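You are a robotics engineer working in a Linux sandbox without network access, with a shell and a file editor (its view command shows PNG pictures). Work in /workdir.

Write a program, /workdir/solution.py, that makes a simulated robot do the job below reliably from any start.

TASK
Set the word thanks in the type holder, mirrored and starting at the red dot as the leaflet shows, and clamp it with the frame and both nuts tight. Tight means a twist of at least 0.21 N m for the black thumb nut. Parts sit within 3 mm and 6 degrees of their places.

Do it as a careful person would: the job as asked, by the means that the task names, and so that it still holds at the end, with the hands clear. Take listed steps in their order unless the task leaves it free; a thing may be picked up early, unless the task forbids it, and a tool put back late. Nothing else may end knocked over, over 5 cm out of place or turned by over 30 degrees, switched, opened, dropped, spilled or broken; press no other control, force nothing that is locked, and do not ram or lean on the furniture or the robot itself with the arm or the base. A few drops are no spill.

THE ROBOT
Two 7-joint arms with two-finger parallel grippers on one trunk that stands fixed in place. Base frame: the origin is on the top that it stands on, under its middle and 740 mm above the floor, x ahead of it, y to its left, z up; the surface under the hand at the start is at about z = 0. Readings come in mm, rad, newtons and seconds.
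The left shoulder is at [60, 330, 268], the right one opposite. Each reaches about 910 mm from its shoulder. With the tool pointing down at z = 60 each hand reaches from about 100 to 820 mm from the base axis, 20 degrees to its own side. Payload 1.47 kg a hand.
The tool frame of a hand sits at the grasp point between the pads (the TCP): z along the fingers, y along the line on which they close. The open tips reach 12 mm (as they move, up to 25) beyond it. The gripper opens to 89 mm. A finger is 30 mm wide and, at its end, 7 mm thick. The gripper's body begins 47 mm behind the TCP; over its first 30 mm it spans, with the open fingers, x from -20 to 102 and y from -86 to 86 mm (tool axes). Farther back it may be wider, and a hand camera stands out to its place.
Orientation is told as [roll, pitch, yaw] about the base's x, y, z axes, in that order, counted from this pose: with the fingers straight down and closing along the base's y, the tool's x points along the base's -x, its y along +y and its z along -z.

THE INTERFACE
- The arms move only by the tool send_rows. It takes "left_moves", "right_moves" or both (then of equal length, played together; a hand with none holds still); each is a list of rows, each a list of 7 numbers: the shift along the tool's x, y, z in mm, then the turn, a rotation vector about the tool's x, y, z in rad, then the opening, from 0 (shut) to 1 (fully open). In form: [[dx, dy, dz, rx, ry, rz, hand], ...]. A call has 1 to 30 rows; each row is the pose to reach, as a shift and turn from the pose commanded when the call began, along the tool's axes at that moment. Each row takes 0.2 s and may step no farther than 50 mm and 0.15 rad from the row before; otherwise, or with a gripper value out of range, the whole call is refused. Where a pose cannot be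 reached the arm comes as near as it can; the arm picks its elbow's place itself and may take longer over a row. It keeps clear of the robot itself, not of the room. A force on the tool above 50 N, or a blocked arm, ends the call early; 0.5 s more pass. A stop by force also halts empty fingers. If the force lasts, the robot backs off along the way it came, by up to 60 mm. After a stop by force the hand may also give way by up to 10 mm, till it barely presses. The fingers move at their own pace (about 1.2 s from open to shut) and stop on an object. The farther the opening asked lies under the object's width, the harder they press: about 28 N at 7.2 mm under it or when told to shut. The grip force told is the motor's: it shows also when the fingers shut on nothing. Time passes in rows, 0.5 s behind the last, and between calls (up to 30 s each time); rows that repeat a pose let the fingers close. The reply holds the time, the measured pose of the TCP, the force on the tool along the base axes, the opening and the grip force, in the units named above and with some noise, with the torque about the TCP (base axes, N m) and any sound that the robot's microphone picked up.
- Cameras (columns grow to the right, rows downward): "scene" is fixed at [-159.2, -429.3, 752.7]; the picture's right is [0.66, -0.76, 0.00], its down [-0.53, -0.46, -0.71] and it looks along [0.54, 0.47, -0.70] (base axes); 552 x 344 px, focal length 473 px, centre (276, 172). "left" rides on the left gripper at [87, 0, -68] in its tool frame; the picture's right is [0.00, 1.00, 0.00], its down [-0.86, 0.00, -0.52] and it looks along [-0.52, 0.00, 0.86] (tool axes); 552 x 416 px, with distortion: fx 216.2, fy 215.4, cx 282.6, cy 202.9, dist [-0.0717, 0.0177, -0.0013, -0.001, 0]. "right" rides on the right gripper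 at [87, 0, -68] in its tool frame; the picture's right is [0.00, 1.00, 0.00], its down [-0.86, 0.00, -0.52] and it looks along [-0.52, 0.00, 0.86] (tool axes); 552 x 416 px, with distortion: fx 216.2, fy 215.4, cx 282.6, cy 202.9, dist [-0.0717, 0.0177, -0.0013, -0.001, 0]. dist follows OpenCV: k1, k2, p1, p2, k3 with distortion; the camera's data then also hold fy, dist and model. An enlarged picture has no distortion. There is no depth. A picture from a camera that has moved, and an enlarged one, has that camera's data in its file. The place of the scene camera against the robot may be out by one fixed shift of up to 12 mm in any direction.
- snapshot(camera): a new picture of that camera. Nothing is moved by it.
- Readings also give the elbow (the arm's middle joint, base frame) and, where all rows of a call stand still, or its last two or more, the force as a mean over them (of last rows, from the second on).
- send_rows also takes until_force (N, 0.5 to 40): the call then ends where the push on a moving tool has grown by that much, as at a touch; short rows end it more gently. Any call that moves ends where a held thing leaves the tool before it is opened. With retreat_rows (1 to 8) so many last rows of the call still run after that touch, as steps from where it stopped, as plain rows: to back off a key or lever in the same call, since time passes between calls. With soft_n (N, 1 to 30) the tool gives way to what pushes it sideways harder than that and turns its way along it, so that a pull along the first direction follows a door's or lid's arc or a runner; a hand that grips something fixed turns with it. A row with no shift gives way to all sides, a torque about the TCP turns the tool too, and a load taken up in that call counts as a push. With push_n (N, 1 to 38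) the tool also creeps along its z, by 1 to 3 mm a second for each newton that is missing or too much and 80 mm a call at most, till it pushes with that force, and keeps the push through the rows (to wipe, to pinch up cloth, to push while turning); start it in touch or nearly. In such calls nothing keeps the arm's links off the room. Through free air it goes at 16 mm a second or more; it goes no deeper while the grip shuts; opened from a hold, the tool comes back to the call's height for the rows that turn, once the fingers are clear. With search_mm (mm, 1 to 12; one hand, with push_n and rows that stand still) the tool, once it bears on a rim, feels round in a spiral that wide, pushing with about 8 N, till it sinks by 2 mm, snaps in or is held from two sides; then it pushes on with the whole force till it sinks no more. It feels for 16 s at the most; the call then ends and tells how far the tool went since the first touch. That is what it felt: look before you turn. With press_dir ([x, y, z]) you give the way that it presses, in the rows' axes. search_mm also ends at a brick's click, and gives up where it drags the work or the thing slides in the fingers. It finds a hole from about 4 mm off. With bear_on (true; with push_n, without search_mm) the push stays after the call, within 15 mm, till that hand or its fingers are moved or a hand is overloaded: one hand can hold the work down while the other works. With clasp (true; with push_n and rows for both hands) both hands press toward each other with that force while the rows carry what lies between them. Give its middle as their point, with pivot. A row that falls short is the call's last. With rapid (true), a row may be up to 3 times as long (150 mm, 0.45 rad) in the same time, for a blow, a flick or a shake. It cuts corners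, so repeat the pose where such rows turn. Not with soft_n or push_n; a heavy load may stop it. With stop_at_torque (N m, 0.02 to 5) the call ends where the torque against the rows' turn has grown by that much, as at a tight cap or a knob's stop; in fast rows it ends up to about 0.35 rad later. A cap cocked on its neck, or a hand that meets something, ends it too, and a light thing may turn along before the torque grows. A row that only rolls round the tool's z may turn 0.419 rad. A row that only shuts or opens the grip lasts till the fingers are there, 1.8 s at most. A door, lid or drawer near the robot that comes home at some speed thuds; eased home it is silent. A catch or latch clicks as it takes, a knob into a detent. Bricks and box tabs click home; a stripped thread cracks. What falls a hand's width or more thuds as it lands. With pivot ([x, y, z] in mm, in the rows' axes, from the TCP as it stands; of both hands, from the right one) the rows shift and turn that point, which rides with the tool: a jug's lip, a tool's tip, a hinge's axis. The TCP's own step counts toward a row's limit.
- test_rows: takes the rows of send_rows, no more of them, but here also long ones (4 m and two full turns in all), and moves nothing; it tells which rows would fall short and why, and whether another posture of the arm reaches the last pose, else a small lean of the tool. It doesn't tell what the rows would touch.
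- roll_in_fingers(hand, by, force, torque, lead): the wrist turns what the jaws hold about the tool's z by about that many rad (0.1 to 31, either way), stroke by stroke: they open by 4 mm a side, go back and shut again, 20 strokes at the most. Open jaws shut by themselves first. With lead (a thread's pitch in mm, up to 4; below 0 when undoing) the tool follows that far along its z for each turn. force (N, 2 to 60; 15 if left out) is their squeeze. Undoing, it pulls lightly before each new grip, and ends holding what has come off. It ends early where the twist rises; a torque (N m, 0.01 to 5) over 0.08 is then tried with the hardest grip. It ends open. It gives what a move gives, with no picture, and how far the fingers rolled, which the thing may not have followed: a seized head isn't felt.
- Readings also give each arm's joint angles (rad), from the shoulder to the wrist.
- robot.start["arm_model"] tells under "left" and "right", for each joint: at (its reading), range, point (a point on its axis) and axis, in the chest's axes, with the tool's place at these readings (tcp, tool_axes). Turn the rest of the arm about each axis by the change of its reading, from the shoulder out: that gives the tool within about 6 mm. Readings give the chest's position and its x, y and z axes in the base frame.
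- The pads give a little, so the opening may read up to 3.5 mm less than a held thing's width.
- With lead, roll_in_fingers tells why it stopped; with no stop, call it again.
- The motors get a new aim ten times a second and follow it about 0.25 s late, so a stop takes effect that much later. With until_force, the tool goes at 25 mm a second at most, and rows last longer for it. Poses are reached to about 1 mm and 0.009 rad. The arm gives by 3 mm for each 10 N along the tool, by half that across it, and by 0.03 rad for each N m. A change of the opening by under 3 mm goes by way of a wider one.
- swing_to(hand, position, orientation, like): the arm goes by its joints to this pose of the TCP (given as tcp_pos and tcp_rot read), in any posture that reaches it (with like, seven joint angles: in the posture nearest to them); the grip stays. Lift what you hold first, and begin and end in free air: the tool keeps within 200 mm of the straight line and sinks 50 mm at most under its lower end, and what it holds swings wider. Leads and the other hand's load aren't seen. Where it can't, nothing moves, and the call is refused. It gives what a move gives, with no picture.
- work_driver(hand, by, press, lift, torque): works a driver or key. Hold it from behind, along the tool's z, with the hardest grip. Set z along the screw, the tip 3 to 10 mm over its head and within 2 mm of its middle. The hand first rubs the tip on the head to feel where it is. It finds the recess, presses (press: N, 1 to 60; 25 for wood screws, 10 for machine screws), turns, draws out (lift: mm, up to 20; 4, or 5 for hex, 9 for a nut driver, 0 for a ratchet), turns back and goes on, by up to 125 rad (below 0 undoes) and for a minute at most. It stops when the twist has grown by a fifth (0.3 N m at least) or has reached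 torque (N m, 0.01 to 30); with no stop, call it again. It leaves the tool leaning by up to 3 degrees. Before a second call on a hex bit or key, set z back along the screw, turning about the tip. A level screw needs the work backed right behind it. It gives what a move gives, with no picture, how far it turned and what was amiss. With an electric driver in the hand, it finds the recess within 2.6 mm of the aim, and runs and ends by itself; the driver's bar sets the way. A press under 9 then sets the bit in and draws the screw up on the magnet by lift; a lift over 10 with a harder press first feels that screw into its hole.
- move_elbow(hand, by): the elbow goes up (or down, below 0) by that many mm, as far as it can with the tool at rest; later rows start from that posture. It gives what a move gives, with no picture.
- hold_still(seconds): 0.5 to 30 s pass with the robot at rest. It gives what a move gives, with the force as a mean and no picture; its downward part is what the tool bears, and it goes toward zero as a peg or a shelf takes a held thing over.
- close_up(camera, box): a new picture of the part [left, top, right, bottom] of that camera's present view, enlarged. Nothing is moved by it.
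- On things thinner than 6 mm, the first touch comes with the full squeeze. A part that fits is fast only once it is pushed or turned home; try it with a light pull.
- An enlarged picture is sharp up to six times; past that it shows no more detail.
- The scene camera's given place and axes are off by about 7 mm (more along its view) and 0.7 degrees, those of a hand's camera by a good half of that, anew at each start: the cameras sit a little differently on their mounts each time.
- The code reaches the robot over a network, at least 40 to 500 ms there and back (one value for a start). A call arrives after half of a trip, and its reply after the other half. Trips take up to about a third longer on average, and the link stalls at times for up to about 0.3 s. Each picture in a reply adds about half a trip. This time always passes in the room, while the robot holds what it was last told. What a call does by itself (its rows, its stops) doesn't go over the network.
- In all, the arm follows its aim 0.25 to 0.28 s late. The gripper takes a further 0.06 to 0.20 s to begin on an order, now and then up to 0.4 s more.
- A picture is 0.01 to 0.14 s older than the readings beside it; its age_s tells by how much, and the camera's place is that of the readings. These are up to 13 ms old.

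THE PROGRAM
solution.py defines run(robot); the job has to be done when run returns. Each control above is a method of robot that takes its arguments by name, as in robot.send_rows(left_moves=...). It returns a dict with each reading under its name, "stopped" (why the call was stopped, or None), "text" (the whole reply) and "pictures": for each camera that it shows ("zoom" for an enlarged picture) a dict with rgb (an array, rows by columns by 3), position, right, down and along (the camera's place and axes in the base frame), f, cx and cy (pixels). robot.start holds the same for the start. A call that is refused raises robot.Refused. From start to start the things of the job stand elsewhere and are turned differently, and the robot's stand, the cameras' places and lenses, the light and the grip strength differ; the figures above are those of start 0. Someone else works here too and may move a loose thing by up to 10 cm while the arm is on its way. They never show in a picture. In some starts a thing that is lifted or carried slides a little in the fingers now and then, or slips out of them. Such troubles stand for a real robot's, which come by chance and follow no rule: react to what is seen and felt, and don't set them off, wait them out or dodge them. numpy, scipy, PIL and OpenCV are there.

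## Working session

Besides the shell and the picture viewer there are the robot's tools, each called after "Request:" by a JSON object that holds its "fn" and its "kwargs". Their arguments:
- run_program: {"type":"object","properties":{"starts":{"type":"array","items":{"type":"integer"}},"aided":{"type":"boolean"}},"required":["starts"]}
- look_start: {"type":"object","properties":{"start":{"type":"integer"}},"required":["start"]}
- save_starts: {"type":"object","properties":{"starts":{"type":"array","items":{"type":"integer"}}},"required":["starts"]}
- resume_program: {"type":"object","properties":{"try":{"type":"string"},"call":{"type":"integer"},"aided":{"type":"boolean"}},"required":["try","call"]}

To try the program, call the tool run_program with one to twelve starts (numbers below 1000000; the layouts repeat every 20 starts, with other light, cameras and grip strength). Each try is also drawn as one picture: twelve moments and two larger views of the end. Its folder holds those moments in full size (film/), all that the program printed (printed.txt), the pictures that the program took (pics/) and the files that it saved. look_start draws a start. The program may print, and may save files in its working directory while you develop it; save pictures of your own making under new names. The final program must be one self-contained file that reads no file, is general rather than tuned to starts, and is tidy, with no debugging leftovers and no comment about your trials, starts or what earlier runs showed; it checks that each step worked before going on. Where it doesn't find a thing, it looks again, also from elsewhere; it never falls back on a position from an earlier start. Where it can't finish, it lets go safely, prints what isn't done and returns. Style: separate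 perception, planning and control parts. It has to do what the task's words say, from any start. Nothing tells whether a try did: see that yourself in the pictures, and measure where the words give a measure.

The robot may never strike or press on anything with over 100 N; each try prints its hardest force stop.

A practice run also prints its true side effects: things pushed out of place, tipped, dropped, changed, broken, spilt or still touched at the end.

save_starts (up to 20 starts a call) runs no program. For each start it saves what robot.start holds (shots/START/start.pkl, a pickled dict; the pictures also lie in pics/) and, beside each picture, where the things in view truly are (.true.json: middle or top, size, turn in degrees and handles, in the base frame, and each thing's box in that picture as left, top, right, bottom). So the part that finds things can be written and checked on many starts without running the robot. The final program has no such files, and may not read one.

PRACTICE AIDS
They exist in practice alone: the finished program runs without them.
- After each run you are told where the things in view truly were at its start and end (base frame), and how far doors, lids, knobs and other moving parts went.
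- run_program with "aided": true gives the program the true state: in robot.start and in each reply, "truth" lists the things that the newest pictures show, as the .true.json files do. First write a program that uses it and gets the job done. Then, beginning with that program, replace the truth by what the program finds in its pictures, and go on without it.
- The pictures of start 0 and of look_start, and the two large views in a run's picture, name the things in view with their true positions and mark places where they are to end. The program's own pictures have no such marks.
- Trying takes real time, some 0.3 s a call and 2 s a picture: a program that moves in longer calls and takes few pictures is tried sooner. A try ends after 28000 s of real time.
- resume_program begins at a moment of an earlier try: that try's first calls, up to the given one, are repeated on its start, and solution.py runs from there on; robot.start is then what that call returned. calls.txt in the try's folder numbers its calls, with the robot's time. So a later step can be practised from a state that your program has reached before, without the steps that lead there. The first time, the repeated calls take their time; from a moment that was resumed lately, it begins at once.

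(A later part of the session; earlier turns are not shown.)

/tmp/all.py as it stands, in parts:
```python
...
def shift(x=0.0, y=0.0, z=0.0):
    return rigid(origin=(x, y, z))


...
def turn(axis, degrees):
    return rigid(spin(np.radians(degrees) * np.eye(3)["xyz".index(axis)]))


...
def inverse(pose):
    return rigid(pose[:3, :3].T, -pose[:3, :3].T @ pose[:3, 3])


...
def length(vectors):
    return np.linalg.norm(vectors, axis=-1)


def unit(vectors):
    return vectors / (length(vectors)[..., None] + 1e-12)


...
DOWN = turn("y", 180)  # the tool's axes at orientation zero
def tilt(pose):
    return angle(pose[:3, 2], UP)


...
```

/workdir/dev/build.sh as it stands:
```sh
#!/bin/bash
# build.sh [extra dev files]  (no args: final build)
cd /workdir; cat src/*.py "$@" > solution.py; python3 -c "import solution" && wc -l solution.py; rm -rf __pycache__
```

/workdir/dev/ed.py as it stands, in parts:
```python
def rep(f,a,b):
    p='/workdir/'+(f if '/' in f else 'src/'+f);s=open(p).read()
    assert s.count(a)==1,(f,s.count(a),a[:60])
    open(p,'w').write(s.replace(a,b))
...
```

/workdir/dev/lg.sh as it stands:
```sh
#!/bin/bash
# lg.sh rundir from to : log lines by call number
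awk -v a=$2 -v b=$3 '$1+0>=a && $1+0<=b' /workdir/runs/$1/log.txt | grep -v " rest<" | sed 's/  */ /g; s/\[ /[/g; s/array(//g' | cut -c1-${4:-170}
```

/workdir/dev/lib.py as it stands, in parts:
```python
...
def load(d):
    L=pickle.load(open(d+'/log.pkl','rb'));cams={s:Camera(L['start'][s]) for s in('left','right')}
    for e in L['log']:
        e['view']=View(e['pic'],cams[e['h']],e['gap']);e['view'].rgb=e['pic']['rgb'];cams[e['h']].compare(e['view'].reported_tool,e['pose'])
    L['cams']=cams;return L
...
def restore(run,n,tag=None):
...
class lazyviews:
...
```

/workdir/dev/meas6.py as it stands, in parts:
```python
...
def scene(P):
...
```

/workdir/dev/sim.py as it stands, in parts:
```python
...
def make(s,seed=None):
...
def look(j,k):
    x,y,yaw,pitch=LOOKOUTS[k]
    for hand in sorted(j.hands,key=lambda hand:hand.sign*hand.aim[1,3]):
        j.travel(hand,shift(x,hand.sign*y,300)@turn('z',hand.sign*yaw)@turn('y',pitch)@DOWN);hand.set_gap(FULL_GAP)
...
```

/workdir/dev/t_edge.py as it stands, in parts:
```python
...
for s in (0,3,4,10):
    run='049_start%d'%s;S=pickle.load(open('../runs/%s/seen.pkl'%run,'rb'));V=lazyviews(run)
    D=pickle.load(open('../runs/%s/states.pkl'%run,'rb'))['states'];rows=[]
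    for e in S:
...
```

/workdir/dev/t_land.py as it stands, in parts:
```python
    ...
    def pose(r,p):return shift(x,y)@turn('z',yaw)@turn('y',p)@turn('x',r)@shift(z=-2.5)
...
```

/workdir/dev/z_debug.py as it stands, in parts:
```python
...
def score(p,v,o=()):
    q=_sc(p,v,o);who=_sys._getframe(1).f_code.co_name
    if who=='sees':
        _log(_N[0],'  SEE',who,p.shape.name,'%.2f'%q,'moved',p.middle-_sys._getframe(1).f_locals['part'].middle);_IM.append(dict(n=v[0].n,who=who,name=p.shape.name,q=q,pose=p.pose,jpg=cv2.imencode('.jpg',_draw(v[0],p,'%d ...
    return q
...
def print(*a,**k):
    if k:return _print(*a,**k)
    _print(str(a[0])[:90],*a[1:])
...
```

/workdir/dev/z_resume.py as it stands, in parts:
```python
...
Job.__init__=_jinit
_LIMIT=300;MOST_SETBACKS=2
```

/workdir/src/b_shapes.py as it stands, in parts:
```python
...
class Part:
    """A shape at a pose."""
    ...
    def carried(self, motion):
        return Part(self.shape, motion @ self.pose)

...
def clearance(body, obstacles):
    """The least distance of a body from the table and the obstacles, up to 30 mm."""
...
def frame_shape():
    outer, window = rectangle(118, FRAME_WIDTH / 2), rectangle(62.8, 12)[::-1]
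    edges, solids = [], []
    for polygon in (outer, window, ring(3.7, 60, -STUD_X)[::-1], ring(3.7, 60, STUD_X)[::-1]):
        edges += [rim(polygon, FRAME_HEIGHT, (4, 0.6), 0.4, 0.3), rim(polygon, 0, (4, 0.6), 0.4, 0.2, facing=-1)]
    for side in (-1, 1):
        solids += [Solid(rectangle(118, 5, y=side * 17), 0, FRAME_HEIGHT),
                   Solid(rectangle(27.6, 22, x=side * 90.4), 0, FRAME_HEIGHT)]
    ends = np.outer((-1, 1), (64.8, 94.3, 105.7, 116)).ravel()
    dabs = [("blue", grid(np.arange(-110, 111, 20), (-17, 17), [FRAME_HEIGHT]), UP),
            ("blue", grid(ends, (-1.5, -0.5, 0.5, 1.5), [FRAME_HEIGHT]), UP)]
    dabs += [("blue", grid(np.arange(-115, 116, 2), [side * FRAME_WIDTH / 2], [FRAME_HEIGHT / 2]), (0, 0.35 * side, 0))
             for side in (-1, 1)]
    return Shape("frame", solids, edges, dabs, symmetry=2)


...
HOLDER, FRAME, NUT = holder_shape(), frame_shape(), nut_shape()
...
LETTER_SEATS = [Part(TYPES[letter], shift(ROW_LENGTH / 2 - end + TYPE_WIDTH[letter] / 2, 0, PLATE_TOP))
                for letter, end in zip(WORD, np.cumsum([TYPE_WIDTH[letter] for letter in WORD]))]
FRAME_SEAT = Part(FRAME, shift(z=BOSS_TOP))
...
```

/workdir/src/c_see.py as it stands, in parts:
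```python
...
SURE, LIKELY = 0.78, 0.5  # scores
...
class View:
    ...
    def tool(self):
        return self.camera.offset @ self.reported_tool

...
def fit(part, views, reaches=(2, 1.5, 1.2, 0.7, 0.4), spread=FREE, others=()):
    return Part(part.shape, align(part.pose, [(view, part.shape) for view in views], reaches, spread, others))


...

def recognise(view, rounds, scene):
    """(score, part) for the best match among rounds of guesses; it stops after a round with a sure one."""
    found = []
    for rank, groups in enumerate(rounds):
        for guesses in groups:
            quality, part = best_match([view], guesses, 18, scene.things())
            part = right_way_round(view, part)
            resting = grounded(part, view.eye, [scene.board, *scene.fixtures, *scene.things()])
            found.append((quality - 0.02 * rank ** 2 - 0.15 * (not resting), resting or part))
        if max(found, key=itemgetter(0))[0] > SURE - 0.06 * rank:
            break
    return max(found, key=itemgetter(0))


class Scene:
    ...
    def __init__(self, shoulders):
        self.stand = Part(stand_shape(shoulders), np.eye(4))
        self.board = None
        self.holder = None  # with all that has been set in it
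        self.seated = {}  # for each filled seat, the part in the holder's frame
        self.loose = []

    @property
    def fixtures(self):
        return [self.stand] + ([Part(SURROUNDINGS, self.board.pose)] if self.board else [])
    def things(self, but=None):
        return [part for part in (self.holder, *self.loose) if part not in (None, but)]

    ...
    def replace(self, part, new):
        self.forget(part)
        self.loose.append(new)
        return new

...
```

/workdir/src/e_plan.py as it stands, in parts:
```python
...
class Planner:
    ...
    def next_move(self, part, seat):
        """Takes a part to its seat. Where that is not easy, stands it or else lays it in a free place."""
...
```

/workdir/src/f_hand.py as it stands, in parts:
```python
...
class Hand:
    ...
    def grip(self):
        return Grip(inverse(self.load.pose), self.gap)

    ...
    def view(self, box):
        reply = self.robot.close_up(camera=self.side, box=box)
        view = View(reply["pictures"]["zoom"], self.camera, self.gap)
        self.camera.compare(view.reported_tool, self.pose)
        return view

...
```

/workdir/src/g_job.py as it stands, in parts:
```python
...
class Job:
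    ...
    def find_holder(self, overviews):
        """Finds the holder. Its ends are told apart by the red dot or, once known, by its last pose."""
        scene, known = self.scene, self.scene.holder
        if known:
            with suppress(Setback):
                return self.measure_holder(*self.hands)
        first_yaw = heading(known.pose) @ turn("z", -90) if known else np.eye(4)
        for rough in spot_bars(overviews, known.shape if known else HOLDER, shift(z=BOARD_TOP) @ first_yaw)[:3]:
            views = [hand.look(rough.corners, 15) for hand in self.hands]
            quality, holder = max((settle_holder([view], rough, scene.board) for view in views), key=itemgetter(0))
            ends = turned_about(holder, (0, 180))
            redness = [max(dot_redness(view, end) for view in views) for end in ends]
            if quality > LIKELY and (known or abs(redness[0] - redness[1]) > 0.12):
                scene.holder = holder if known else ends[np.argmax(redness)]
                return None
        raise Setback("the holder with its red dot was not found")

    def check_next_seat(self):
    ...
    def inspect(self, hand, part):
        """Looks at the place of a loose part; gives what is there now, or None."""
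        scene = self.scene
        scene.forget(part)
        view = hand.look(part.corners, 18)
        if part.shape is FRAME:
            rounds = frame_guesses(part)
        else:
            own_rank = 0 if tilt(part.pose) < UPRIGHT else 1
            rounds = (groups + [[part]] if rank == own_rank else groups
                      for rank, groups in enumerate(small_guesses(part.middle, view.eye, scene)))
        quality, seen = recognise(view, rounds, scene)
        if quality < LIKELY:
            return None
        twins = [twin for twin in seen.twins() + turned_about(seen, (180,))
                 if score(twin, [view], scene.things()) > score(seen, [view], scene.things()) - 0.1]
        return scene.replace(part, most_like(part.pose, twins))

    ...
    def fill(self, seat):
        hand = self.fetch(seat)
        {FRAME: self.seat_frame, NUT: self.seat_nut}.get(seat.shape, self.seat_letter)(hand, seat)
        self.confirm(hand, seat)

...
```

```bash
cd /workdir/dev; cat > t_edge2.py <<'E'
from lib import *
import time
def edge_on(v,p):return abs(unit(v.eye-p.middle)@p.pose[:3,2])<0.2
for s in (0,3,4,10):
    run='049_start%d'%s;S=pickle.load(open('../runs/%s/seen.pkl'%run,'rb'));V=lazyviews(run)
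    D=pickle.load(open('../runs/%s/states.pkl'%run,'rb'))['states'];last=None
    print(s)
    for e in S:
        if e['who']=='inspect' and e['name']=='frame':
            st=[d for d in D if d['n']==e['n'] and d['tag']=='see']
            t=[t for t in st[-1]['truth'] if 'frame' in t['name']] if st else []
            if not t or (t[0].get('tilt') or 0)<40:continue
            v=V[e['n']];p=Part(FRAME,e['pose'])
            if last and edge_on(v,last[1]) and length(v.eye-p.middle)<260:
                j,_=restore(run,e['n'],'see');oth=j.scene.things();views=[last[0],v]
                f=fit(last[1],views,(4,3,2,1.5,1.2,0.7,0.4),others=oth)
                print('  ',last[2],e['n'],'before',last[1].middle-t[0]['centre'],'%.1f'%(tilt(last[1].pose)-t[0]['tilt']),'after',f.middle-t[0]['centre'],'%.1f'%(tilt(f.pose)-t[0]['tilt']),np.array([score(f,[w],oth) for w in views]),'clear %.1f'%clearance(f,oth))
                last=None
            elif e['q']>0.5 and not edge_on(v,p):last=(v,p,e['n'])
E
python3 t_edge2.py
```

```text
0
   431 440 before [0.55 0.3  1.2 ] 0.1 after [ 0.37  1.16 -0.72] -0.2 [0.83 0.94] clear -1.0
   554 570 before [1.18 0.4  0.43] -1.3 after [ 0.38  0.01 -0.28] -1.1 [0.91 0.95] clear -0.7
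   646 655 before [0.75 0.39 0.82] 0.0 after [ 0.48  2.36 -1.94] -0.3 [0.82 0.91] clear -2.7
   689 694 before [3.15 1.4  3.65] -0.2 after [ 3.87 -2.5   4.83] -1.3 [0.55 0.  ] clear 4.5
   745 755 before [ 0.07  0.71 -0.96] -0.3 after [-0.14  0.52  0.47] -0.4 [0.96 0.92] clear 0.0
   769 781 before [-0.64  2.47  0.48] -0.2 after [-0.15 -0.44  0.57] 0.4 [0.77 0.96] clear -0.8
   818 824 before [1.6  0.03 1.32] -1.2 after [ 0.75 -0.17  0.32] -2.1 [0.92 0.93] clear -0.4
3
   537 549 before [0.16 2.5  0.57] -0.5 after [0.13 1.4  0.36] 0.2 [0.89 0.91] clear 0.0
   569 583 before [-0.07  1.18  0.28] -0.3 after [ 0.38 -0.24  0.72] -0.2 [0.95 0.96] clear 0.2
   608 623 before [0.74 0.51 0.08] -0.1 after [0.57 0.02 1.23] 0.0 [0.97 0.  ] clear 0.6
   652 677 before [0.35 0.18 0.33] -0.1 after [0.82 1.16 0.86] 0.0 [0.94 0.  ] clear 0.7
   702 723 before [0.09 0.61 0.16] -0.3 after [ 0.76 -1.14  0.92] -0.0 [0.89 0.  ] clear 0.6
   744 756 before [-1.51 -2.32  0.48] 0.3 after [-0.88  0.2   3.76] 0.5 [0.87 0.  ] clear 1.0
   772 782 before [-0.66 -0.13  0.42] 0.6 after [-0.35 -0.44  1.33] 1.0 [0.82 0.  ] clear 1.0
   829 846 before [ 1.5   2.6  -5.07] -0.4 after [ 0.91  0.98 -1.14] -0.2 [0.96 0.92] clear -1.7
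   867 879 before [-1.49 -2.08  0.69] 0.3 after [-0.95  0.03  3.44] 0.5 [0.87 0.  ] clear 0.7
4
   275 292 before [2.3  0.67 4.5 ] -1.0 after [0.69 0.72 2.42] -0.4 [0.92 0.63] clear -0.1
   311 325 before [-1.82  0.38 -1.29] -9.4 after [-1.58  0.32 -0.98] -6.8 [0.88 0.01] clear -2.7
   384 393 before [-0.96 -0.01  2.3 ] 0.5 after [-0.87  1.1   0.2 ] 0.7 [0.91 0.91] clear -1.1
   451 467 before [-0.62  1.82  0.57] -0.6 after [-0.51  0.46  0.7 ] -0.0 [0.91 0.95] clear -0.1
10
   399 408 before [-3.01 -1.83 -3.83] 0.3 after [-3.18 -2.54 -5.79] 0.4 [0.86 0.  ] clear -5.7
   445 455 before [-1.1   1.23  0.37] 0.7 after [-0.93  0.71  1.15] 0.8 [0.9  0.94] clear 1.0
   514 524 before [-0.79  0.68  0.42] 0.7 after [-0.66  0.35  1.03] 0.8 [0.9  0.94] clear 0.8
   565 581 before [1.69 0.41 0.94] -1.4 after [ 0.39  0.69 -0.44] -0.7 [0.91 0.  ] clear -0.4
   627 637 before [-0.91  0.96  0.48] 0.6 after [-0.85  0.89  0.74] 0.8 [0.9  0.94] clear 0.6
```

```bash
cd /workdir; cat dev/ed.py; python3 - <<'E'
exec(open('/workdir/dev/ed.py').read())
rep('c_see.py','''def recognise(view, rounds, scene):''','''def edge_on(view, part):
    """Whether a view looks along the frame's plane, and so cannot tell where within that plane it is."""
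    return part.shape is FRAME and abs(unit(view.eye - part.middle) @ part.pose[:3, 2]) < 0.2


def recognise(view, rounds, scene):''')
rep('c_see.py','''            found.append((quality - 0.02 * rank ** 2 - 0.15 * (not resting), resting or part))''','''            doubts = 0.02 * rank ** 2 + 0.15 * (not resting) + 0.5 * edge_on(view, part)
            found.append((quality - doubts, resting or part))''')
rep('c_see.py','''        self.loose = []

    @property''','''        self.loose = []
        self.last_views = {}  # for each shape, the view in which it was last recognised

    @property''')
rep('g_job.py','''        view = hand.look(part.corners, 18)
        if part.shape is FRAME:
            rounds''','''        view = hand.look(part.corners, 18)
        if edge_on(view, part):
            views = [view, scene.last_views[FRAME]]
            seen = fit(part, views, (4, 3, 2, 1.5, 1.2, 0.7, 0.4), others=scene.things())
            if all(score(seen, [each], scene.things()) > LIKELY for each in views):
                return scene.replace(part, seen)
        if part.shape is FRAME:
            rounds''')
rep('g_job.py','''            return None
        twins = [twin''','''            return None
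        scene.last_views[seen.shape] = view
        twins = [twin''')
E
cd dev; cat > t_edge3.py <<'E'
from lib import *
for s,ns in ((3,(549,583,586,623,677,723,756)),(10,(408,455,581)),(4,(292,325)),(0,(694,))):
    run='049_start%d'%s;V=lazyviews(run);D=pickle.load(open('../runs/%s/states.pkl'%run,'rb'))['states']
    for n in ns:
        st=[d for d in D if d['n']<=n and d['tag']=='plan'][-1];p=Part(FRAME,st['part'][1]);v=V[n]
        print(s,n,unit(v.eye-p.middle)@p.pose[:3,:3])
E
python3 t_edge3.py; cat t_land.py
```

```text
def rep(f,a,b):
    p='/workdir/'+(f if '/' in f else 'src/'+f);s=open(p).read()
    assert s.count(a)==1,(f,s.count(a),a[:60])
    open(p,'w').write(s.replace(a,b))
def cut(f,a,b,new):
    "replace from a up to (not including) b; b=None: to the end"
    p='/workdir/'+(f if '/' in f else 'src/'+f);s=open(p).read()
    assert s.count(a)==1,(f,s.count(a),a[:60])
    i=s.index(a);j=len(s) if b is None else s.index(b,i+1)
    open(p,'w').write(s[:i]+new+s[j:])
3 549 [-0.25  0.97  0.02]
3 583 [-0.33  0.94  0.02]
3 586 [-0.36  0.93  0.04]
3 623 [-0.47  0.89 -0.01]
3 677 [-0.43  0.9   0.01]
3 723 [-0.57  0.82  0.02]
3 756 [-0.56  0.83  0.01]
10 408 [-0.07  1.   -0.01]
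10 455 [-0.11  0.99 -0.02]
10 581 [ 0.52  0.85 -0.  ]
4 292 [-0.12  0.99  0.02]
4 325 [-0.26  0.96 -0.01]
0 694 [0.44 0.9  0.02]
"quasi-static landings of the frame along its way; is there a chain of moves? t_land.py seed layouts..."
from sim import *
from scipy.optimize import minimize
UNDER=np.array([p for p in grid(np.linspace(-118,118,119),(-22,-19.5,-17,-14.5,-12,-8,-4,0,4,8,12,14.5,17,19.5,22),[0]) if abs(p[1])>11.9 or abs(p[0])>61])
def hmap(sc,xy):
    z=np.zeros(len(xy));P=at_height(xy,0)
    for o in(sc.board,sc.holder,Part(Shape('r',[s for s in SURROUNDINGS.solids if s.corners[:,2].max()<20]),sc.board.pose)):
        for s in o.shape.solids:
            s=s.placed(o.pose);lo,hi=s.corners.min(0),s.corners.max(0);m=((xy>=lo[:2])&(xy<=hi[:2])).all(1)
            h=s.heights(P[m]);nz=s.normals[:,2];nz=np.where(abs(nz)<1e-9,1e-9,nz);t=-h/nz
            top=np.where(nz>0,t,1e9).min(1);bot=np.where(nz<0,t,-1e9).max(1);z[m]=np.maximum(z[m],np.where(top>bot,top,0))
    return z
def heightmap(sc):
    return hmap(sc,grid(np.arange(1000)*.7+.35,np.arange(1200)*.7-419.65)).reshape(1000,1200)
def rest(H,x,y,yaw,start=(0,0),most=70):
    def pose(r,p):return shift(x,y)@turn('z',yaw)@turn('y',p)@turn('x',r)@shift(z=-2.5)
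    def z(r,p):
        P=moved(pose(r,p),UNDER);return (H[np.int32(P[:,0]/.7).clip(0,999),np.int32((P[:,1]+420)/.7).clip(0,1199)]-P[:,2]).max()
    cur=np.array(start,float);best=z(*cur)
    for s in(2,1,.5,.2):
        while True:
            o=[(z(*(cur+d)),cur+d) for d in grid(np.arange(-3,4)*s,np.arange(-3,4)*s/4) if abs((cur+d)[0])<most];b,c=min(o,key=itemgetter(0))
            if b>=best-1e-3:break
            best,cur=b,c
    return Part(FRAME,shift(z=best)@pose(*cur)),cur
yawof=lambda p:np.degrees(np.arctan2(p[1,0],p[0,0]))
def case(s,seed):
    rng=np.random.default_rng(seed*100+s);j=make(s);sc=j.scene
    for seat in LETTER_SEATS:sc.fill(seat,seat.carried(sc.holder.pose))
    F=[p for p in sc.loose if p.shape is FRAME][0];sc.loose=[p for p in sc.loose if p.shape is NUT]
    G=most_like(F.pose,FRAME_SEAT.carried(sc.holder.pose).twins());D=length((G.middle-F.middle)[:2])
    u=max(0,1-rng.uniform(5,60)/D);xy=(F.middle+u*(G.middle-F.middle))[:2]+rng.normal(0,3,2)
    H=heightmap(sc);p,a=rest(H,*xy,yawof(between(F.pose,G.pose,u))+rng.normal(0,2));sc.loose.append(p)
    return j,p,H,a
if __name__=='__main__':
  for seed in map(int,sys.argv[1].split(',')):
   for s in map(int,sys.argv[2:] or range(20)):
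    j,p,H,a=case(s,seed);sc=j.scene;out=[];t0=time.process_time()
    for k in range(8):
        rel=inverse(sc.holder.pose)@p.pose;out.append('(%d %d %d y%d r%d p%d)'%(*rel[:3,3],(yawof(rel)+90)%180-90,*a))
        try:m=j.planner.next_move(p,FRAME_SEAT)
        except Setback as e:out.append('FAIL');break
        if m.goal is None:out.append('seat');break
        out.append('w%d t%d c%.1f'%(m.grip.width,tilt(p.pose@m.grip.tool@DOWN),m.cost))
        q=Part(FRAME,m.goal);q,a=rest(H,*q.middle[:2],yawof(m.goal),(0,0) if m.grip.width else a);p=sc.replace(p,q)
    else:out.append('FAIL endless')
    print(seed,s,*out,'%.0fs'%(time.process_time()-t0),flush=True)
```

```bash
cd /workdir; python3 - <<'E'
exec(open('/workdir/dev/ed.py').read())
rep('b_shapes.py','(0, 0.35 * side, 0))','(0, 0.42 * side, 0))')
E
cd dev; cat > t_steep.py <<'E'
from sim import *
POSES=[(17.5,32.5,68),(10,37.5,50),(19,33,62)]
if len(sys.argv)==1:
  for s,n in((0,745),(3,608),(4,451),(10,445)):
    run='049_start%d'%s;e=[e for e in pickle.load(open('../runs/%s/seen.pkl'%run,'rb')) if e['n']==n][-1];j,_=restore(run,n,'see');p=Part(FRAME,e['pose']).carried(inverse(j.scene.holder.pose));print(s,p.middle,tilt(p.pose),p.pose[:3,0])
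for s in map(int,sys.argv[1:]):
  rng=np.random.default_rng(s)
  for y,z,r in POSES:
    j=make(s);sc=j.scene;sg=rng.choice([0,180]);x=rng.uniform(-14,14)
    for seat in LETTER_SEATS:sc.fill(seat,seat.carried(sc.holder.pose))
    sc.loose=[p for p in sc.loose if p.shape is NUT]
    p=Part(FRAME,sc.holder.pose@turn('z',sg)@shift(x,y,z)@turn('x',-r)@shift(z=-2.5));sc.loose.append(p);t0=time.process_time()
    try:m=j.planner.next_move(p,FRAME_SEAT);o='%s w%d t%d c%.1f weak %.2f'%(m.hand.side,m.grip.width,tilt(p.pose@m.grip.tool@DOWN),m.cost,m.grip.weakness),m.grip.tool[:3,3]
    except Setback as e:o='FAIL',
    print(s,sg,'x %.0f r %d clear %.1f'%(x,r,clearance(p,[sc.holder])),*o,'%.0fs'%(time.process_time()-t0),flush=True)
E
python3 t_steep.py
```

```text
0 [ 3.61 19.22 32.01] 67.8126840353694 [-1.   -0.01  0.06]
3 [-6.28 19.74 33.13] 65.96937746887605 [-1.   -0.02 -0.  ]
4 [ 3.91 -9.83 38.63] 49.42904099149357 [ 1.    0.01 -0.01]
10 [-16.39  20.51  33.32] 65.7499850868788 [-1. -0.  0.]
```

```bash
cd /workdir/dev; sed -i 's/^POSES=.*/POSES=[(19.7,33.1,66),(10,38.3,50),(20.5,33.3,66)]/' t_steep.py; (python3 t_steep.py 0 2 4 6 8 10 > o1.txt &  python3 t_steep.py 1 3 5 7 9 11 > o2.txt; wait); cat o1.txt o2.txt
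```

```text
0 180 x -6 r 66 clear -0.0 left w11 t52 c2.6 weak 0.34 [  1.68 -22.63  23.5 ] 5s
0 180 x -13 r 50 clear -4.9 right w5 t40 c1.9 weak 0.67 [-79.   -40.21   2.5 ] 20s
0 0 x 9 r 66 clear 0.2 right w5 t28 c1.9 weak 0.79 [ 71.44 -40.21   2.5 ] 8s
2 180 x -6 r 66 clear -0.0 right w11 t52 c2.3 weak 0.34 [  1.68 -22.63  23.5 ] 4s
2 0 x 9 r 50 clear -4.9 right w5 t40 c1.9 weak 0.59 [ 75.71 -36.99   2.5 ] 17s
2 0 x 3 r 66 clear 0.2 right w5 t28 c1.9 weak 0.75 [ 71.7  -39.25   2.5 ] 8s
4 180 x 0 r 66 clear -0.0 right w5 t28 c2.3 weak 0.71 [ 75.82 -39.32   2.5 ] 8s
4 180 x 13 r 50 clear -4.9 right w5 t40 c2.3 weak 0.63 [ 75.58 -37.98   2.5 ] 17s
4 180 x 3 r 66 clear 0.2 right w5 t28 c2.3 weak 0.75 [ 71.7  -39.25   2.5 ] 8s
6 0 x -4 r 66 clear -0.0 left w5 t28 c1.9 weak 0.76 [ 79.94 -39.39   2.5 ] 8s
6 180 x -4 r 50 clear -1.6 left w5 t57 c1.9 weak 0.39 [-73.9  -28.41   2.5 ] 21s
6 180 x 14 r 66 clear 0.2 left w11 t52 c2.0 weak 0.22 [ -5.55 -22.36  22.5 ] 4s
8 180 x 14 r 66 clear -0.0 left w11 t51 c2.0 weak 0.04 [ -2.67 -22.24  22.07] 4s
8 0 x -5 r 50 clear -3.0 left w5 t52 c2.0 weak 0.37 [-71.09 -28.88   2.5 ] 19s
8 180 x 10 r 66 clear 0.2 left w11 t51 c2.0 weak 0.00 [ -2.54 -21.99  21.11] 4s
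10 180 x -8 r 66 clear -0.0 left w10 t66 c2.3 weak 0.56 [ 30.  -17.   25.9] 1s
10 180 x 9 r 50 clear -4.9 left w44 t50 c2.4 weak 0.78 [-0.    0.   25.74] 2s
10 180 x 0 r 66 clear 0.2 left w10 t66 c2.4 weak 0.56 [ 30.  -17.   25.9] 1s
1 0 x 13 r 66 clear -0.0 right w11 t52 c2.8 weak 0.34 [ -1.68 -22.63  23.5 ] 4s
1 180 x -10 r 50 clear -4.9 left w5 t48 c2.5 weak 0.48 [-71.86 -32.37   2.5 ] 23s
1 180 x -5 r 66 clear 0.2 left w5 t28 c1.9 weak 0.75 [-71.7  -39.25   2.5 ] 10s
3 180 x -7 r 66 clear -0.0 left w5 t28 c2.3 weak 0.81 [ 84.07 -39.46   2.5 ] 13s
3 0 x 8 r 50 clear -4.9 left w5 t40 c2.4 weak 0.76 [-90.35 -36.94   2.5 ] 22s
3 180 x -11 r 66 clear 0.2 left w5 t32 c2.3 weak 0.78 [ 86.43 -35.87   2.5 ] 19s
5 180 x 9 r 66 clear -0.0 left w5 t33 c1.9 weak 0.71 [ 79.21 -36.37   2.5 ] 8s
5 180 x 0 r 50 clear -0.1 right w5 t48 c1.9 weak 0.38 [-76.09 -28.94   2.5 ] 15s
5 180 x -12 r 66 clear 0.2 right w5 t33 c1.9 weak 0.70 [-65.4  -35.56   2.5 ] 7s
7 180 x 11 r 66 clear -0.0 right w11 t52 c2.6 weak 0.34 [ -1.68 -22.63  23.5 ] 4s
7 180 x 8 r 50 clear -4.9 left w5 t48 c1.9 weak 0.43 [ 68.4  -30.37   2.5 ] 17s
7 180 x -6 r 66 clear 0.2 right w11 t51 c2.1 weak 0.00 [ -2.54 -21.99  21.11] 4s
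9 0 x -6 r 66 clear -0.0 right w10 t56 c2.0 weak 0.56 [ 30.  -17.   25.9] 2s
9 180 x 3 r 50 clear -0.8 right w5 t36 c1.9 weak 0.49 [-79.42 -31.88   2.5 ] 14s
9 180 x 6 r 66 clear 0.2 left w5 t21 c1.9 weak 0.75 [ 71.7  -39.25   2.5 ] 6s
11 0 x -0 r 66 clear -0.0 right w10 t66 c2.8 weak 0.56 [ -0.  -17.   25.9] 1s
11 0 x 3 r 50 clear -0.8 right w44 t50 c2.0 weak 0.78 [-30.     0.    25.74] 2s
11 180 x -10 r 66 clear 0.2 right w11 t51 c2.0 weak 0.00 [ -0.   -22.29  22.24] 4s
```

```bash
cd /workdir; echo 049_start4 > dev/resume.txt; sed -i 's/_LIMIT=300;MOST_SETBACKS=2/_LIMIT=1100;MOST_SETBACKS=4/' dev/z_resume.py; cat dev/z_stop.py; dev/build.sh dev/z_debug.py dev/z_resume.py dev/z_stop.py; sed -n 248,256p runs/049_start4/calls.txt | cut -c1-150
```

```text
_fill=Job.fill
def _fill2(s,seat):
    if seat.shape is NUT:raise KeyboardInterrupt('frame seated')
    return _fill(s,seat)
Job.fill=_fill2;MOST_SETBACKS=4
2294 solution.py
248 355.0 s send_rows
249 356.0 s send_rows
250 357.2 s send_rows
251 358.0 s send_rows
252 359.8 s send_rows
253 366.5 s swing_to
254 368.1 s send_rows
255 371.7 s swing_to
256 373.2 s send_rows
```

Request:
{"fn": "resume_program", "kwargs": {"try": "049_start4", "call": 251, "aided": true}}

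```text
start 4: the program ran to its end; ended at 532 s after 98 calls; force stops 0; side effects: none; picture: runs/050_start4/film.png
truly, at the start (base frame, mm): type holder middle [379.0, -21.0, 30.0], turned 93.0 degrees; letter t type middle [431.0, 133.0, 25.0], turned -53.0 degrees; letter h type middle [243.0, -215.0, 25.0], turned -27.0 degrees; letter a type middle [274.0, 74.0, 25.0], turned -103.0 degrees; letter n type middle [235.0, -275.0, 25.0], turned -114.0 degrees; letter k type middle [395.0, 186.0, 25.0], turned -29.0 degrees; letter s type middle [281.0, 239.0, 25.0], turned -131.0 degrees; blue clamp frame middle [459.0, -14.0, 21.0], turned -90.0 degrees; black thumb nut middle [433.0, -214.0, 15.0], turned 166.0 degrees; black thumb nut middle [416.0, -387.0, 7.0], turned 99.0 degrees; leaflet middle [641.0, -1.0, 133.0], turned -90.0 degrees; type project board middle [374.0, -14.0, 9.0], turned -90.0 degrees
truly, at the end (base frame, mm): type holder middle [379.0, -21.0, 30.0], turned 93.0 degrees; letter t type middle [377.0, 32.0, 37.0], turned 93.0 degrees; letter h type middle [378.0, 11.0, 37.0], turned -87.0 degrees; letter a type middle [379.0, -13.0, 37.0], turned 93.0 degrees; letter n type middle [380.0, -34.0, 37.0], turned 93.0 degrees; letter k type middle [381.0, -55.0, 37.0], turned 93.0 degrees; letter s type middle [337.0, -77.0, 25.0], turned 95.0 degrees; blue clamp frame middle [380.0, -22.0, 35.0], turned -87.0 degrees; black thumb nut middle [433.0, -214.0, 15.0], turned 166.0 degrees; black thumb nut middle [416.0, -387.0, 7.0], turned 99.0 degrees; type project board middle [374.0, -14.0, 9.0], turned -90.0 degrees; leaflet middle [641.0, -1.0, 133.0], turned -90.0 degrees
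CRASH KeyboardInterrupt('frame seated')
```

```bash
cd /workdir; dev/lg.sh 050_start4 250 360 200 | grep -v "swing\|travel<" | head -120
```

```text
252 TRUTH black thumb nut [416. -387. 7.] yaw 99.0 tilt 0
252 360 move<let_go r [388.5 -19.2 144.9] F [-0.9 0.2 -1.2] Tz -0.02 gap 32.3 0.0 
254 366 set_gap<survey r [299.7 -170.4 299.6] F [0.1 0.2 -0.1] Tz 0.04 gap 88.9 0.1 
256 372 set_gap<survey l [299.7 169.9 299.6] F [0.2 0.7 0.4] Tz 0.02 gap 89.0 0.0 
261 SEE measure holder 0.56 [-1.2 -0.3 0. 0. 0. 0.3] tilt 0.0 cpu 0.2 ('err', [0.7, -0.9, 1. ]))
262 SEE measure holder 0.55 [-0.4 0.3 -0. -0. 0. -0.1] tilt 0.0 cpu 0.2 ('err', [0. , -0.2, 0.9]))
263 SEE look_in_seat frame 0.26 [4.1 -2.9 24. -0. 0. -0. ] tilt 0.0 cpu 0.4 ('err', [-6.6, 1.4, -11.5]))
264 SEE look_in_seat frame 0.26 [-1.4 -1.7 24. -0. -0. -0.1] tilt 0.0 cpu 0.3 ('err', [-7.5, -4.2, -11.5]))
265 SEE inspect frame 0.89 [386.2 -19. 45.7 38.3 40.7 86.6] tilt 50.3 cpu 3.0 ('err', [-0.9, 0.1, 1.3]))
266 SEE find_small_things nut 0.85 [415.7 -388.2 -0. -0. 0. 22.4] tilt 0.0 cpu 0.1 ('err', [-0.3, -1.2, -0. ]))
267 SEE find_small_things nut 0.86 [433. -214.3 8.1 -0. -0. 1. ] tilt 0.0 cpu 0.1 ('err', [0. , -0.3, 0.1]))
267 PLAN frame [388.1 -18.9 47.3] left cost 1.90 w 5.0 weak 0.51 tooltilt 40 ([383.7, 165. , 22.1]), 40) cpu 21.8
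269 408 set_gap<approach l [299.7 169.9 299.7] F [-0.2 -0.1 0.8] Tz -0.02 gap 14.3 0.0 
270 411 follow<travel l [344.1 114.7 208.3] F [-0.2 -0.6 0.4] Tz -0.03 gap 14.3 0.0 
271 413 follow<travel l [317.8 43.4 127. ] F [-0.2 -0.4 0.3] Tz -0.02 gap 14.3 0.1 
272 414 follow<travel l [318. 43.5 127.3] F [-0.2 0.6 0.7] Tz 0.0 gap 14.3 0.1 
275 418 feel<reach_in l [344.9 50.6 94.7] F [-0.9 0.3 0. ] Tz 0.02 gap 14.3 0.0 
277 SEE sees frame 0.96 moved [-1.2 -7.3 2.1]
278 421 feel<reach_in l [362.2 56. 74. ] F [0.1 0.2 0.7] Tz -0.01 gap 14.3 0.0 
280 424 feel<pick l [362.9 56.6 71.6] F [0. 0.2 -0.1] Tz 0.01 gap 14.3 0.0 
281 425 set_gap<pick l [363.4 56.5 71.9] F [0.7 0.2 0.8] Tz -0.03 gap 4.5 21.5 
282 TRUTH letter n type [375. -35. 41.] yaw 93.0 tilt 20
282 TRUTH letter k type [376. -55. 41.] yaw 93.0 tilt 20
282 TRUTH letter s type [377. -73. 41.] yaw 93.0 tilt 19
282 TRUTH blue clamp frame [365. -23. 81.] yaw -82.0 tilt 50
282 427 move<pick l [332.5 49.3 114.6] F [1.9 -0.3 0.4] Tz 0.16 gap 4.9 21.6 
283 TRUTH letter s type [364. -74. 39.] yaw 93.0 tilt 79
283 TRUTH blue clamp frame [322. 45. 88.] yaw -83.0 tilt 50
283 431 follow<travel l [291.4 118.2 121. ] F [0.1 0.2 -1.1] Tz 0.0 gap 4.8 21.3 
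284 432 right_elbow<follow l [292.1 117.3 120.9] F [0.5 0. -0.9] Tz 0.03 gap 4.8 21.4 [0.2 2.9 0.4] 
285 433 right_elbow<follow l [292.2 117.2 121. ] F [-1.1 0.3 -2. ] Tz 0.0 gap 4.8 22.3 [0.1 2.9 0.4] 
286 TRUTH blue clamp frame [393. 96. 80.] yaw -46.0 tilt 50
286 435 follow<travel l [323.9 135.9 110.6] F [0.4 0.2 0.5] Tz -0.01 gap 5.2 22.1 
287 TRUTH blue clamp frame [400. 153. 44.] yaw -11.0 tilt 45
287 437 follow<travel l [319.7 143.6 73.6] F [0.3 -0.1 -1.2] Tz 0.01 gap 5.2 22.1 
288 TRUTH blue clamp frame [382. 173. 41.] yaw 5.0 tilt 40
288 439 follow<travel l [308. 140.7 68.9] F [-0.3 -0.2 -1.8] Tz -0.02 gap 5.2 21.5 
290 SEE measure_load frame 0.74 [80.7 2.7 30.1 -89.8 1.4 1.4] tilt 89.8 cpu 1.7 ('err', [1.8, -1.1, 1.6]))
291 TRUTH blue clamp frame [382. 169. 44.] yaw 0.0 tilt 40
291 442 move<set_down l [303.6 142.4 66.8] F [1.1 0.2 -0.9] Tz -0.03 gap 5.2 21.7 
292 TRUTH blue clamp frame [383. 170. 26.] yaw 0.0 tilt 40
292 444 feel<put_down l [304.6 143.2 48.6] F [0.6 0.2 -0.6] Tz 0.02 gap 5.2 21.7 
293 446 feel<put_down l [304.5 141.7 46. ] F [-0.3 0.3 0.9] Tz -0.02 gap 5.2 21.5 stopped in row 8 (left hand): touch
294 TRUTH blue clamp frame [382. 167. 21.] yaw 0.0 tilt 31
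294 447 set_gap<release l [303.9 142.7 46. ] F [-0.9 0.3 -0.8] Tz -0.01 gap 17.1 0.5 
295 TRUTH blue clamp frame [383. 160. 11.] yaw 1.0 tilt 0
295 449 move<release l [306.3 88.4 91. ] F [0.2 0.4 0.5] Tz 0.04 gap 16.9 0.0 
297 SEE inspect frame 0.94 [382.6 160.5 7.9 0. -0. -179.1] tilt 0.0 cpu 2.8 ('err', [-0.4, 0.5, -0.6]))
297 PLAN frame [382.6 160.5 10.4] left cost 1.48 w 44.0 weak 0.30 tooltilt 0 None cpu 0.1
298 454 set_gap<approach l [306.5 88.7 90.8] F [-0.5 -0.1 -0.5] Tz -0.01 gap 54.0 0.1 
299 457 follow<travel l [345.8 126.7 96.5] F [0.4 -0.5 0.8] Tz 0.01 gap 54.0 0.0 
300 459 follow<travel l [382.2 161.4 102.2] F [-0.3 -0.1 -0.3] Tz -0.04 gap 54.0 0.1 
302 SEE inspect frame 0.91 [382.7 160. 7.8 0. 0. -178.8] tilt 0.0 cpu 0.4 ('err', [-0.3, 0. , -0.7]))
303 463 feel<reach_in l [382.1 160.3 59.3] F [-0.6 -0.3 1.4] Tz 0.0 gap 54.0 0.0 
305 SEE sees frame 0.94 moved [-0.1 -0.1 0.4]
306 466 feel<reach_in l [381.8 159.5 31.2] F [0.5 -0.6 -0.2] Tz 0.03 gap 54.0 0.0 
308 468 move<trim l [383. 160.3 32.5] F [-0.2 0.1 -0.2] Tz 0.04 gap 54.0 0.1 
310 470 set_gap<pick l [382.8 160.4 32.5] F [1.3 -0.3 0.6] Tz 0.05 gap 44.2 22.7 
311 472 move<pick l [381.6 160.2 54. ] F [-0.2 -0.9 -1.8] Tz -0.03 gap 44.2 23.1 
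312 478 follow<travel l [325.2 143.1 89.3] F [0.1 -0.2 -0.3] Tz -0.02 gap 44.2 22.7 
313 480 follow<travel l [290.5 115.5 100.2] F [-0.1 -0.5 -1.7] Tz -0.01 gap 44.2 23.3 
314 482 follow<travel l [303.1 36.2 99.1] F [-0.1 1. -1.2] Tz 0.04 gap 44.2 22.6 
315 TRUTH letter s type [337. -77. 25.] yaw 95.0 tilt 180
315 485 follow<travel l [320.7 -22.8 97.1] F [0. -0.4 -1.3] Tz 0.01 gap 44.2 22.7 
316 486 follow<travel l [379.4 -21.6 87.2] F [-0.2 0.2 -1. ] Tz -0.01 gap 44.2 22.8 
318 SEE measure_load frame 0.90 [0.2 -0.1 24.2 0. 0.2 -0. ] tilt 0.2 cpu 2.2 ('err', [0.1, -0.7, 0.5]))
319 SEE measure holder 0.64 [2.6 6.9 0. -0. -0. 1.3] tilt 0.0 cpu 0.1 ('err', [-6.3, 1.3, 1.1]))
320 491 move<seat_frame l [372.9 -19.3 81.1] F [2.2 -0.8 -0.5] Tz -0.1 gap 44.2 22.8 
322 495 feel<seat_frame l [373.7 -19.2 75.4] F [1.5 -0.5 -0.4] Tz -0.06 gap 44.2 22.7 stopped in row 10 (left hand): touch
323 TRUTH letter t type [373. 31. 41.] yaw 93.0 tilt 15
324 497 move<seat_frame l [371.8 -18.9 81.2] F [1.8 0.5 -1.6] Tz -0.02 gap 44.2 23.2 
325 499 follow<travel l [371.8 -19. 89.8] F [0.9 -0.3 -2. ] Tz 0.02 gap 44.2 23.5 
327 SEE measure_load frame 0.91 [0.3 -0.1 24.1 0. 0.2 0. ] tilt 0.2 cpu 2.1 ('err', [-0.4, 0.1, -0.1]))
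328 SEE measure holder 0.75 [-1.9 -6.5 -0.1 0. 0. -1.1] tilt 0.1 cpu 0.1 ('err', [0.4, -0.1, 0.9]))
329 504 move<seat_frame l [378.1 -21.1 80.8] F [0.3 0. -1.9] Tz -0.01 gap 44.2 22.9 
331 506 move<trim l [379.4 -21.2 81. ] F [0.7 0.1 -0.4] Tz -0.01 gap 44.2 23.0 
333 510 feel<seat_frame l [378.3 -21.5 72.6] F [0.8 -2. -2. ] Tz -0.02 gap 44.2 22.2 stopped in row 12 (left hand): touch
335 512 move<seat_frame l [379.9 -21.3 81.6] F [0.7 -3.5 -1.3] Tz -0.02 gap 44.2 23.2 
336 514 follow<travel l [380.3 -20.2 89.2] F [-0.3 -0.7 -0.7] Tz -0.01 gap 44.2 22.9 
338 SEE measure_load frame 0.76 [-1.2 0.1 23.1 -0.1 -7. 0.2] tilt 7.0 cpu 2.4 ('err', [-0. , 1.1, -0.3]))
339 SEE measure holder 0.79 [0.1 -0.1 -0.1 -0. 0. -0.7] tilt 0.0 cpu 0.1 ('err', [0.5, 0.1, 0.8]))
340 520 move<seat_frame l [380.6 -18.6 80. ] F [0.2 0.9 -0.6] Tz 0.0 gap 44.2 23.0 
342 521 move<trim l [379.6 -19.3 79.7] F [-0.1 -0.4 -0.4] Tz -0.01 gap 44.2 22.7 
344 528 feel<seat_frame l [379.4 -19.3 55.9] F [0.2 0.3 1.1] Tz 0.02 gap 44.2 23.1 
346 TRUTH blue clamp frame [380. -22. 35.] yaw -87.0 tilt 0
346 530 set_gap<release l [379.1 -19.3 54.5] F [-0.1 -0.2 -0.8] Tz 0.01 gap 56.6 0.1 
347 531 move<release l [378.9 -10.1 124. ] F [0.2 -0.2 0.4] Tz -0.01 gap 56.6 0.1 
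349 SEE look_in_seat frame 0.90 [-1.4 0.1 24.2 -0. 0. 0.5] tilt 0.0 cpu 0.3 ('err', [-0.5, -0.3, -0.4]))
```

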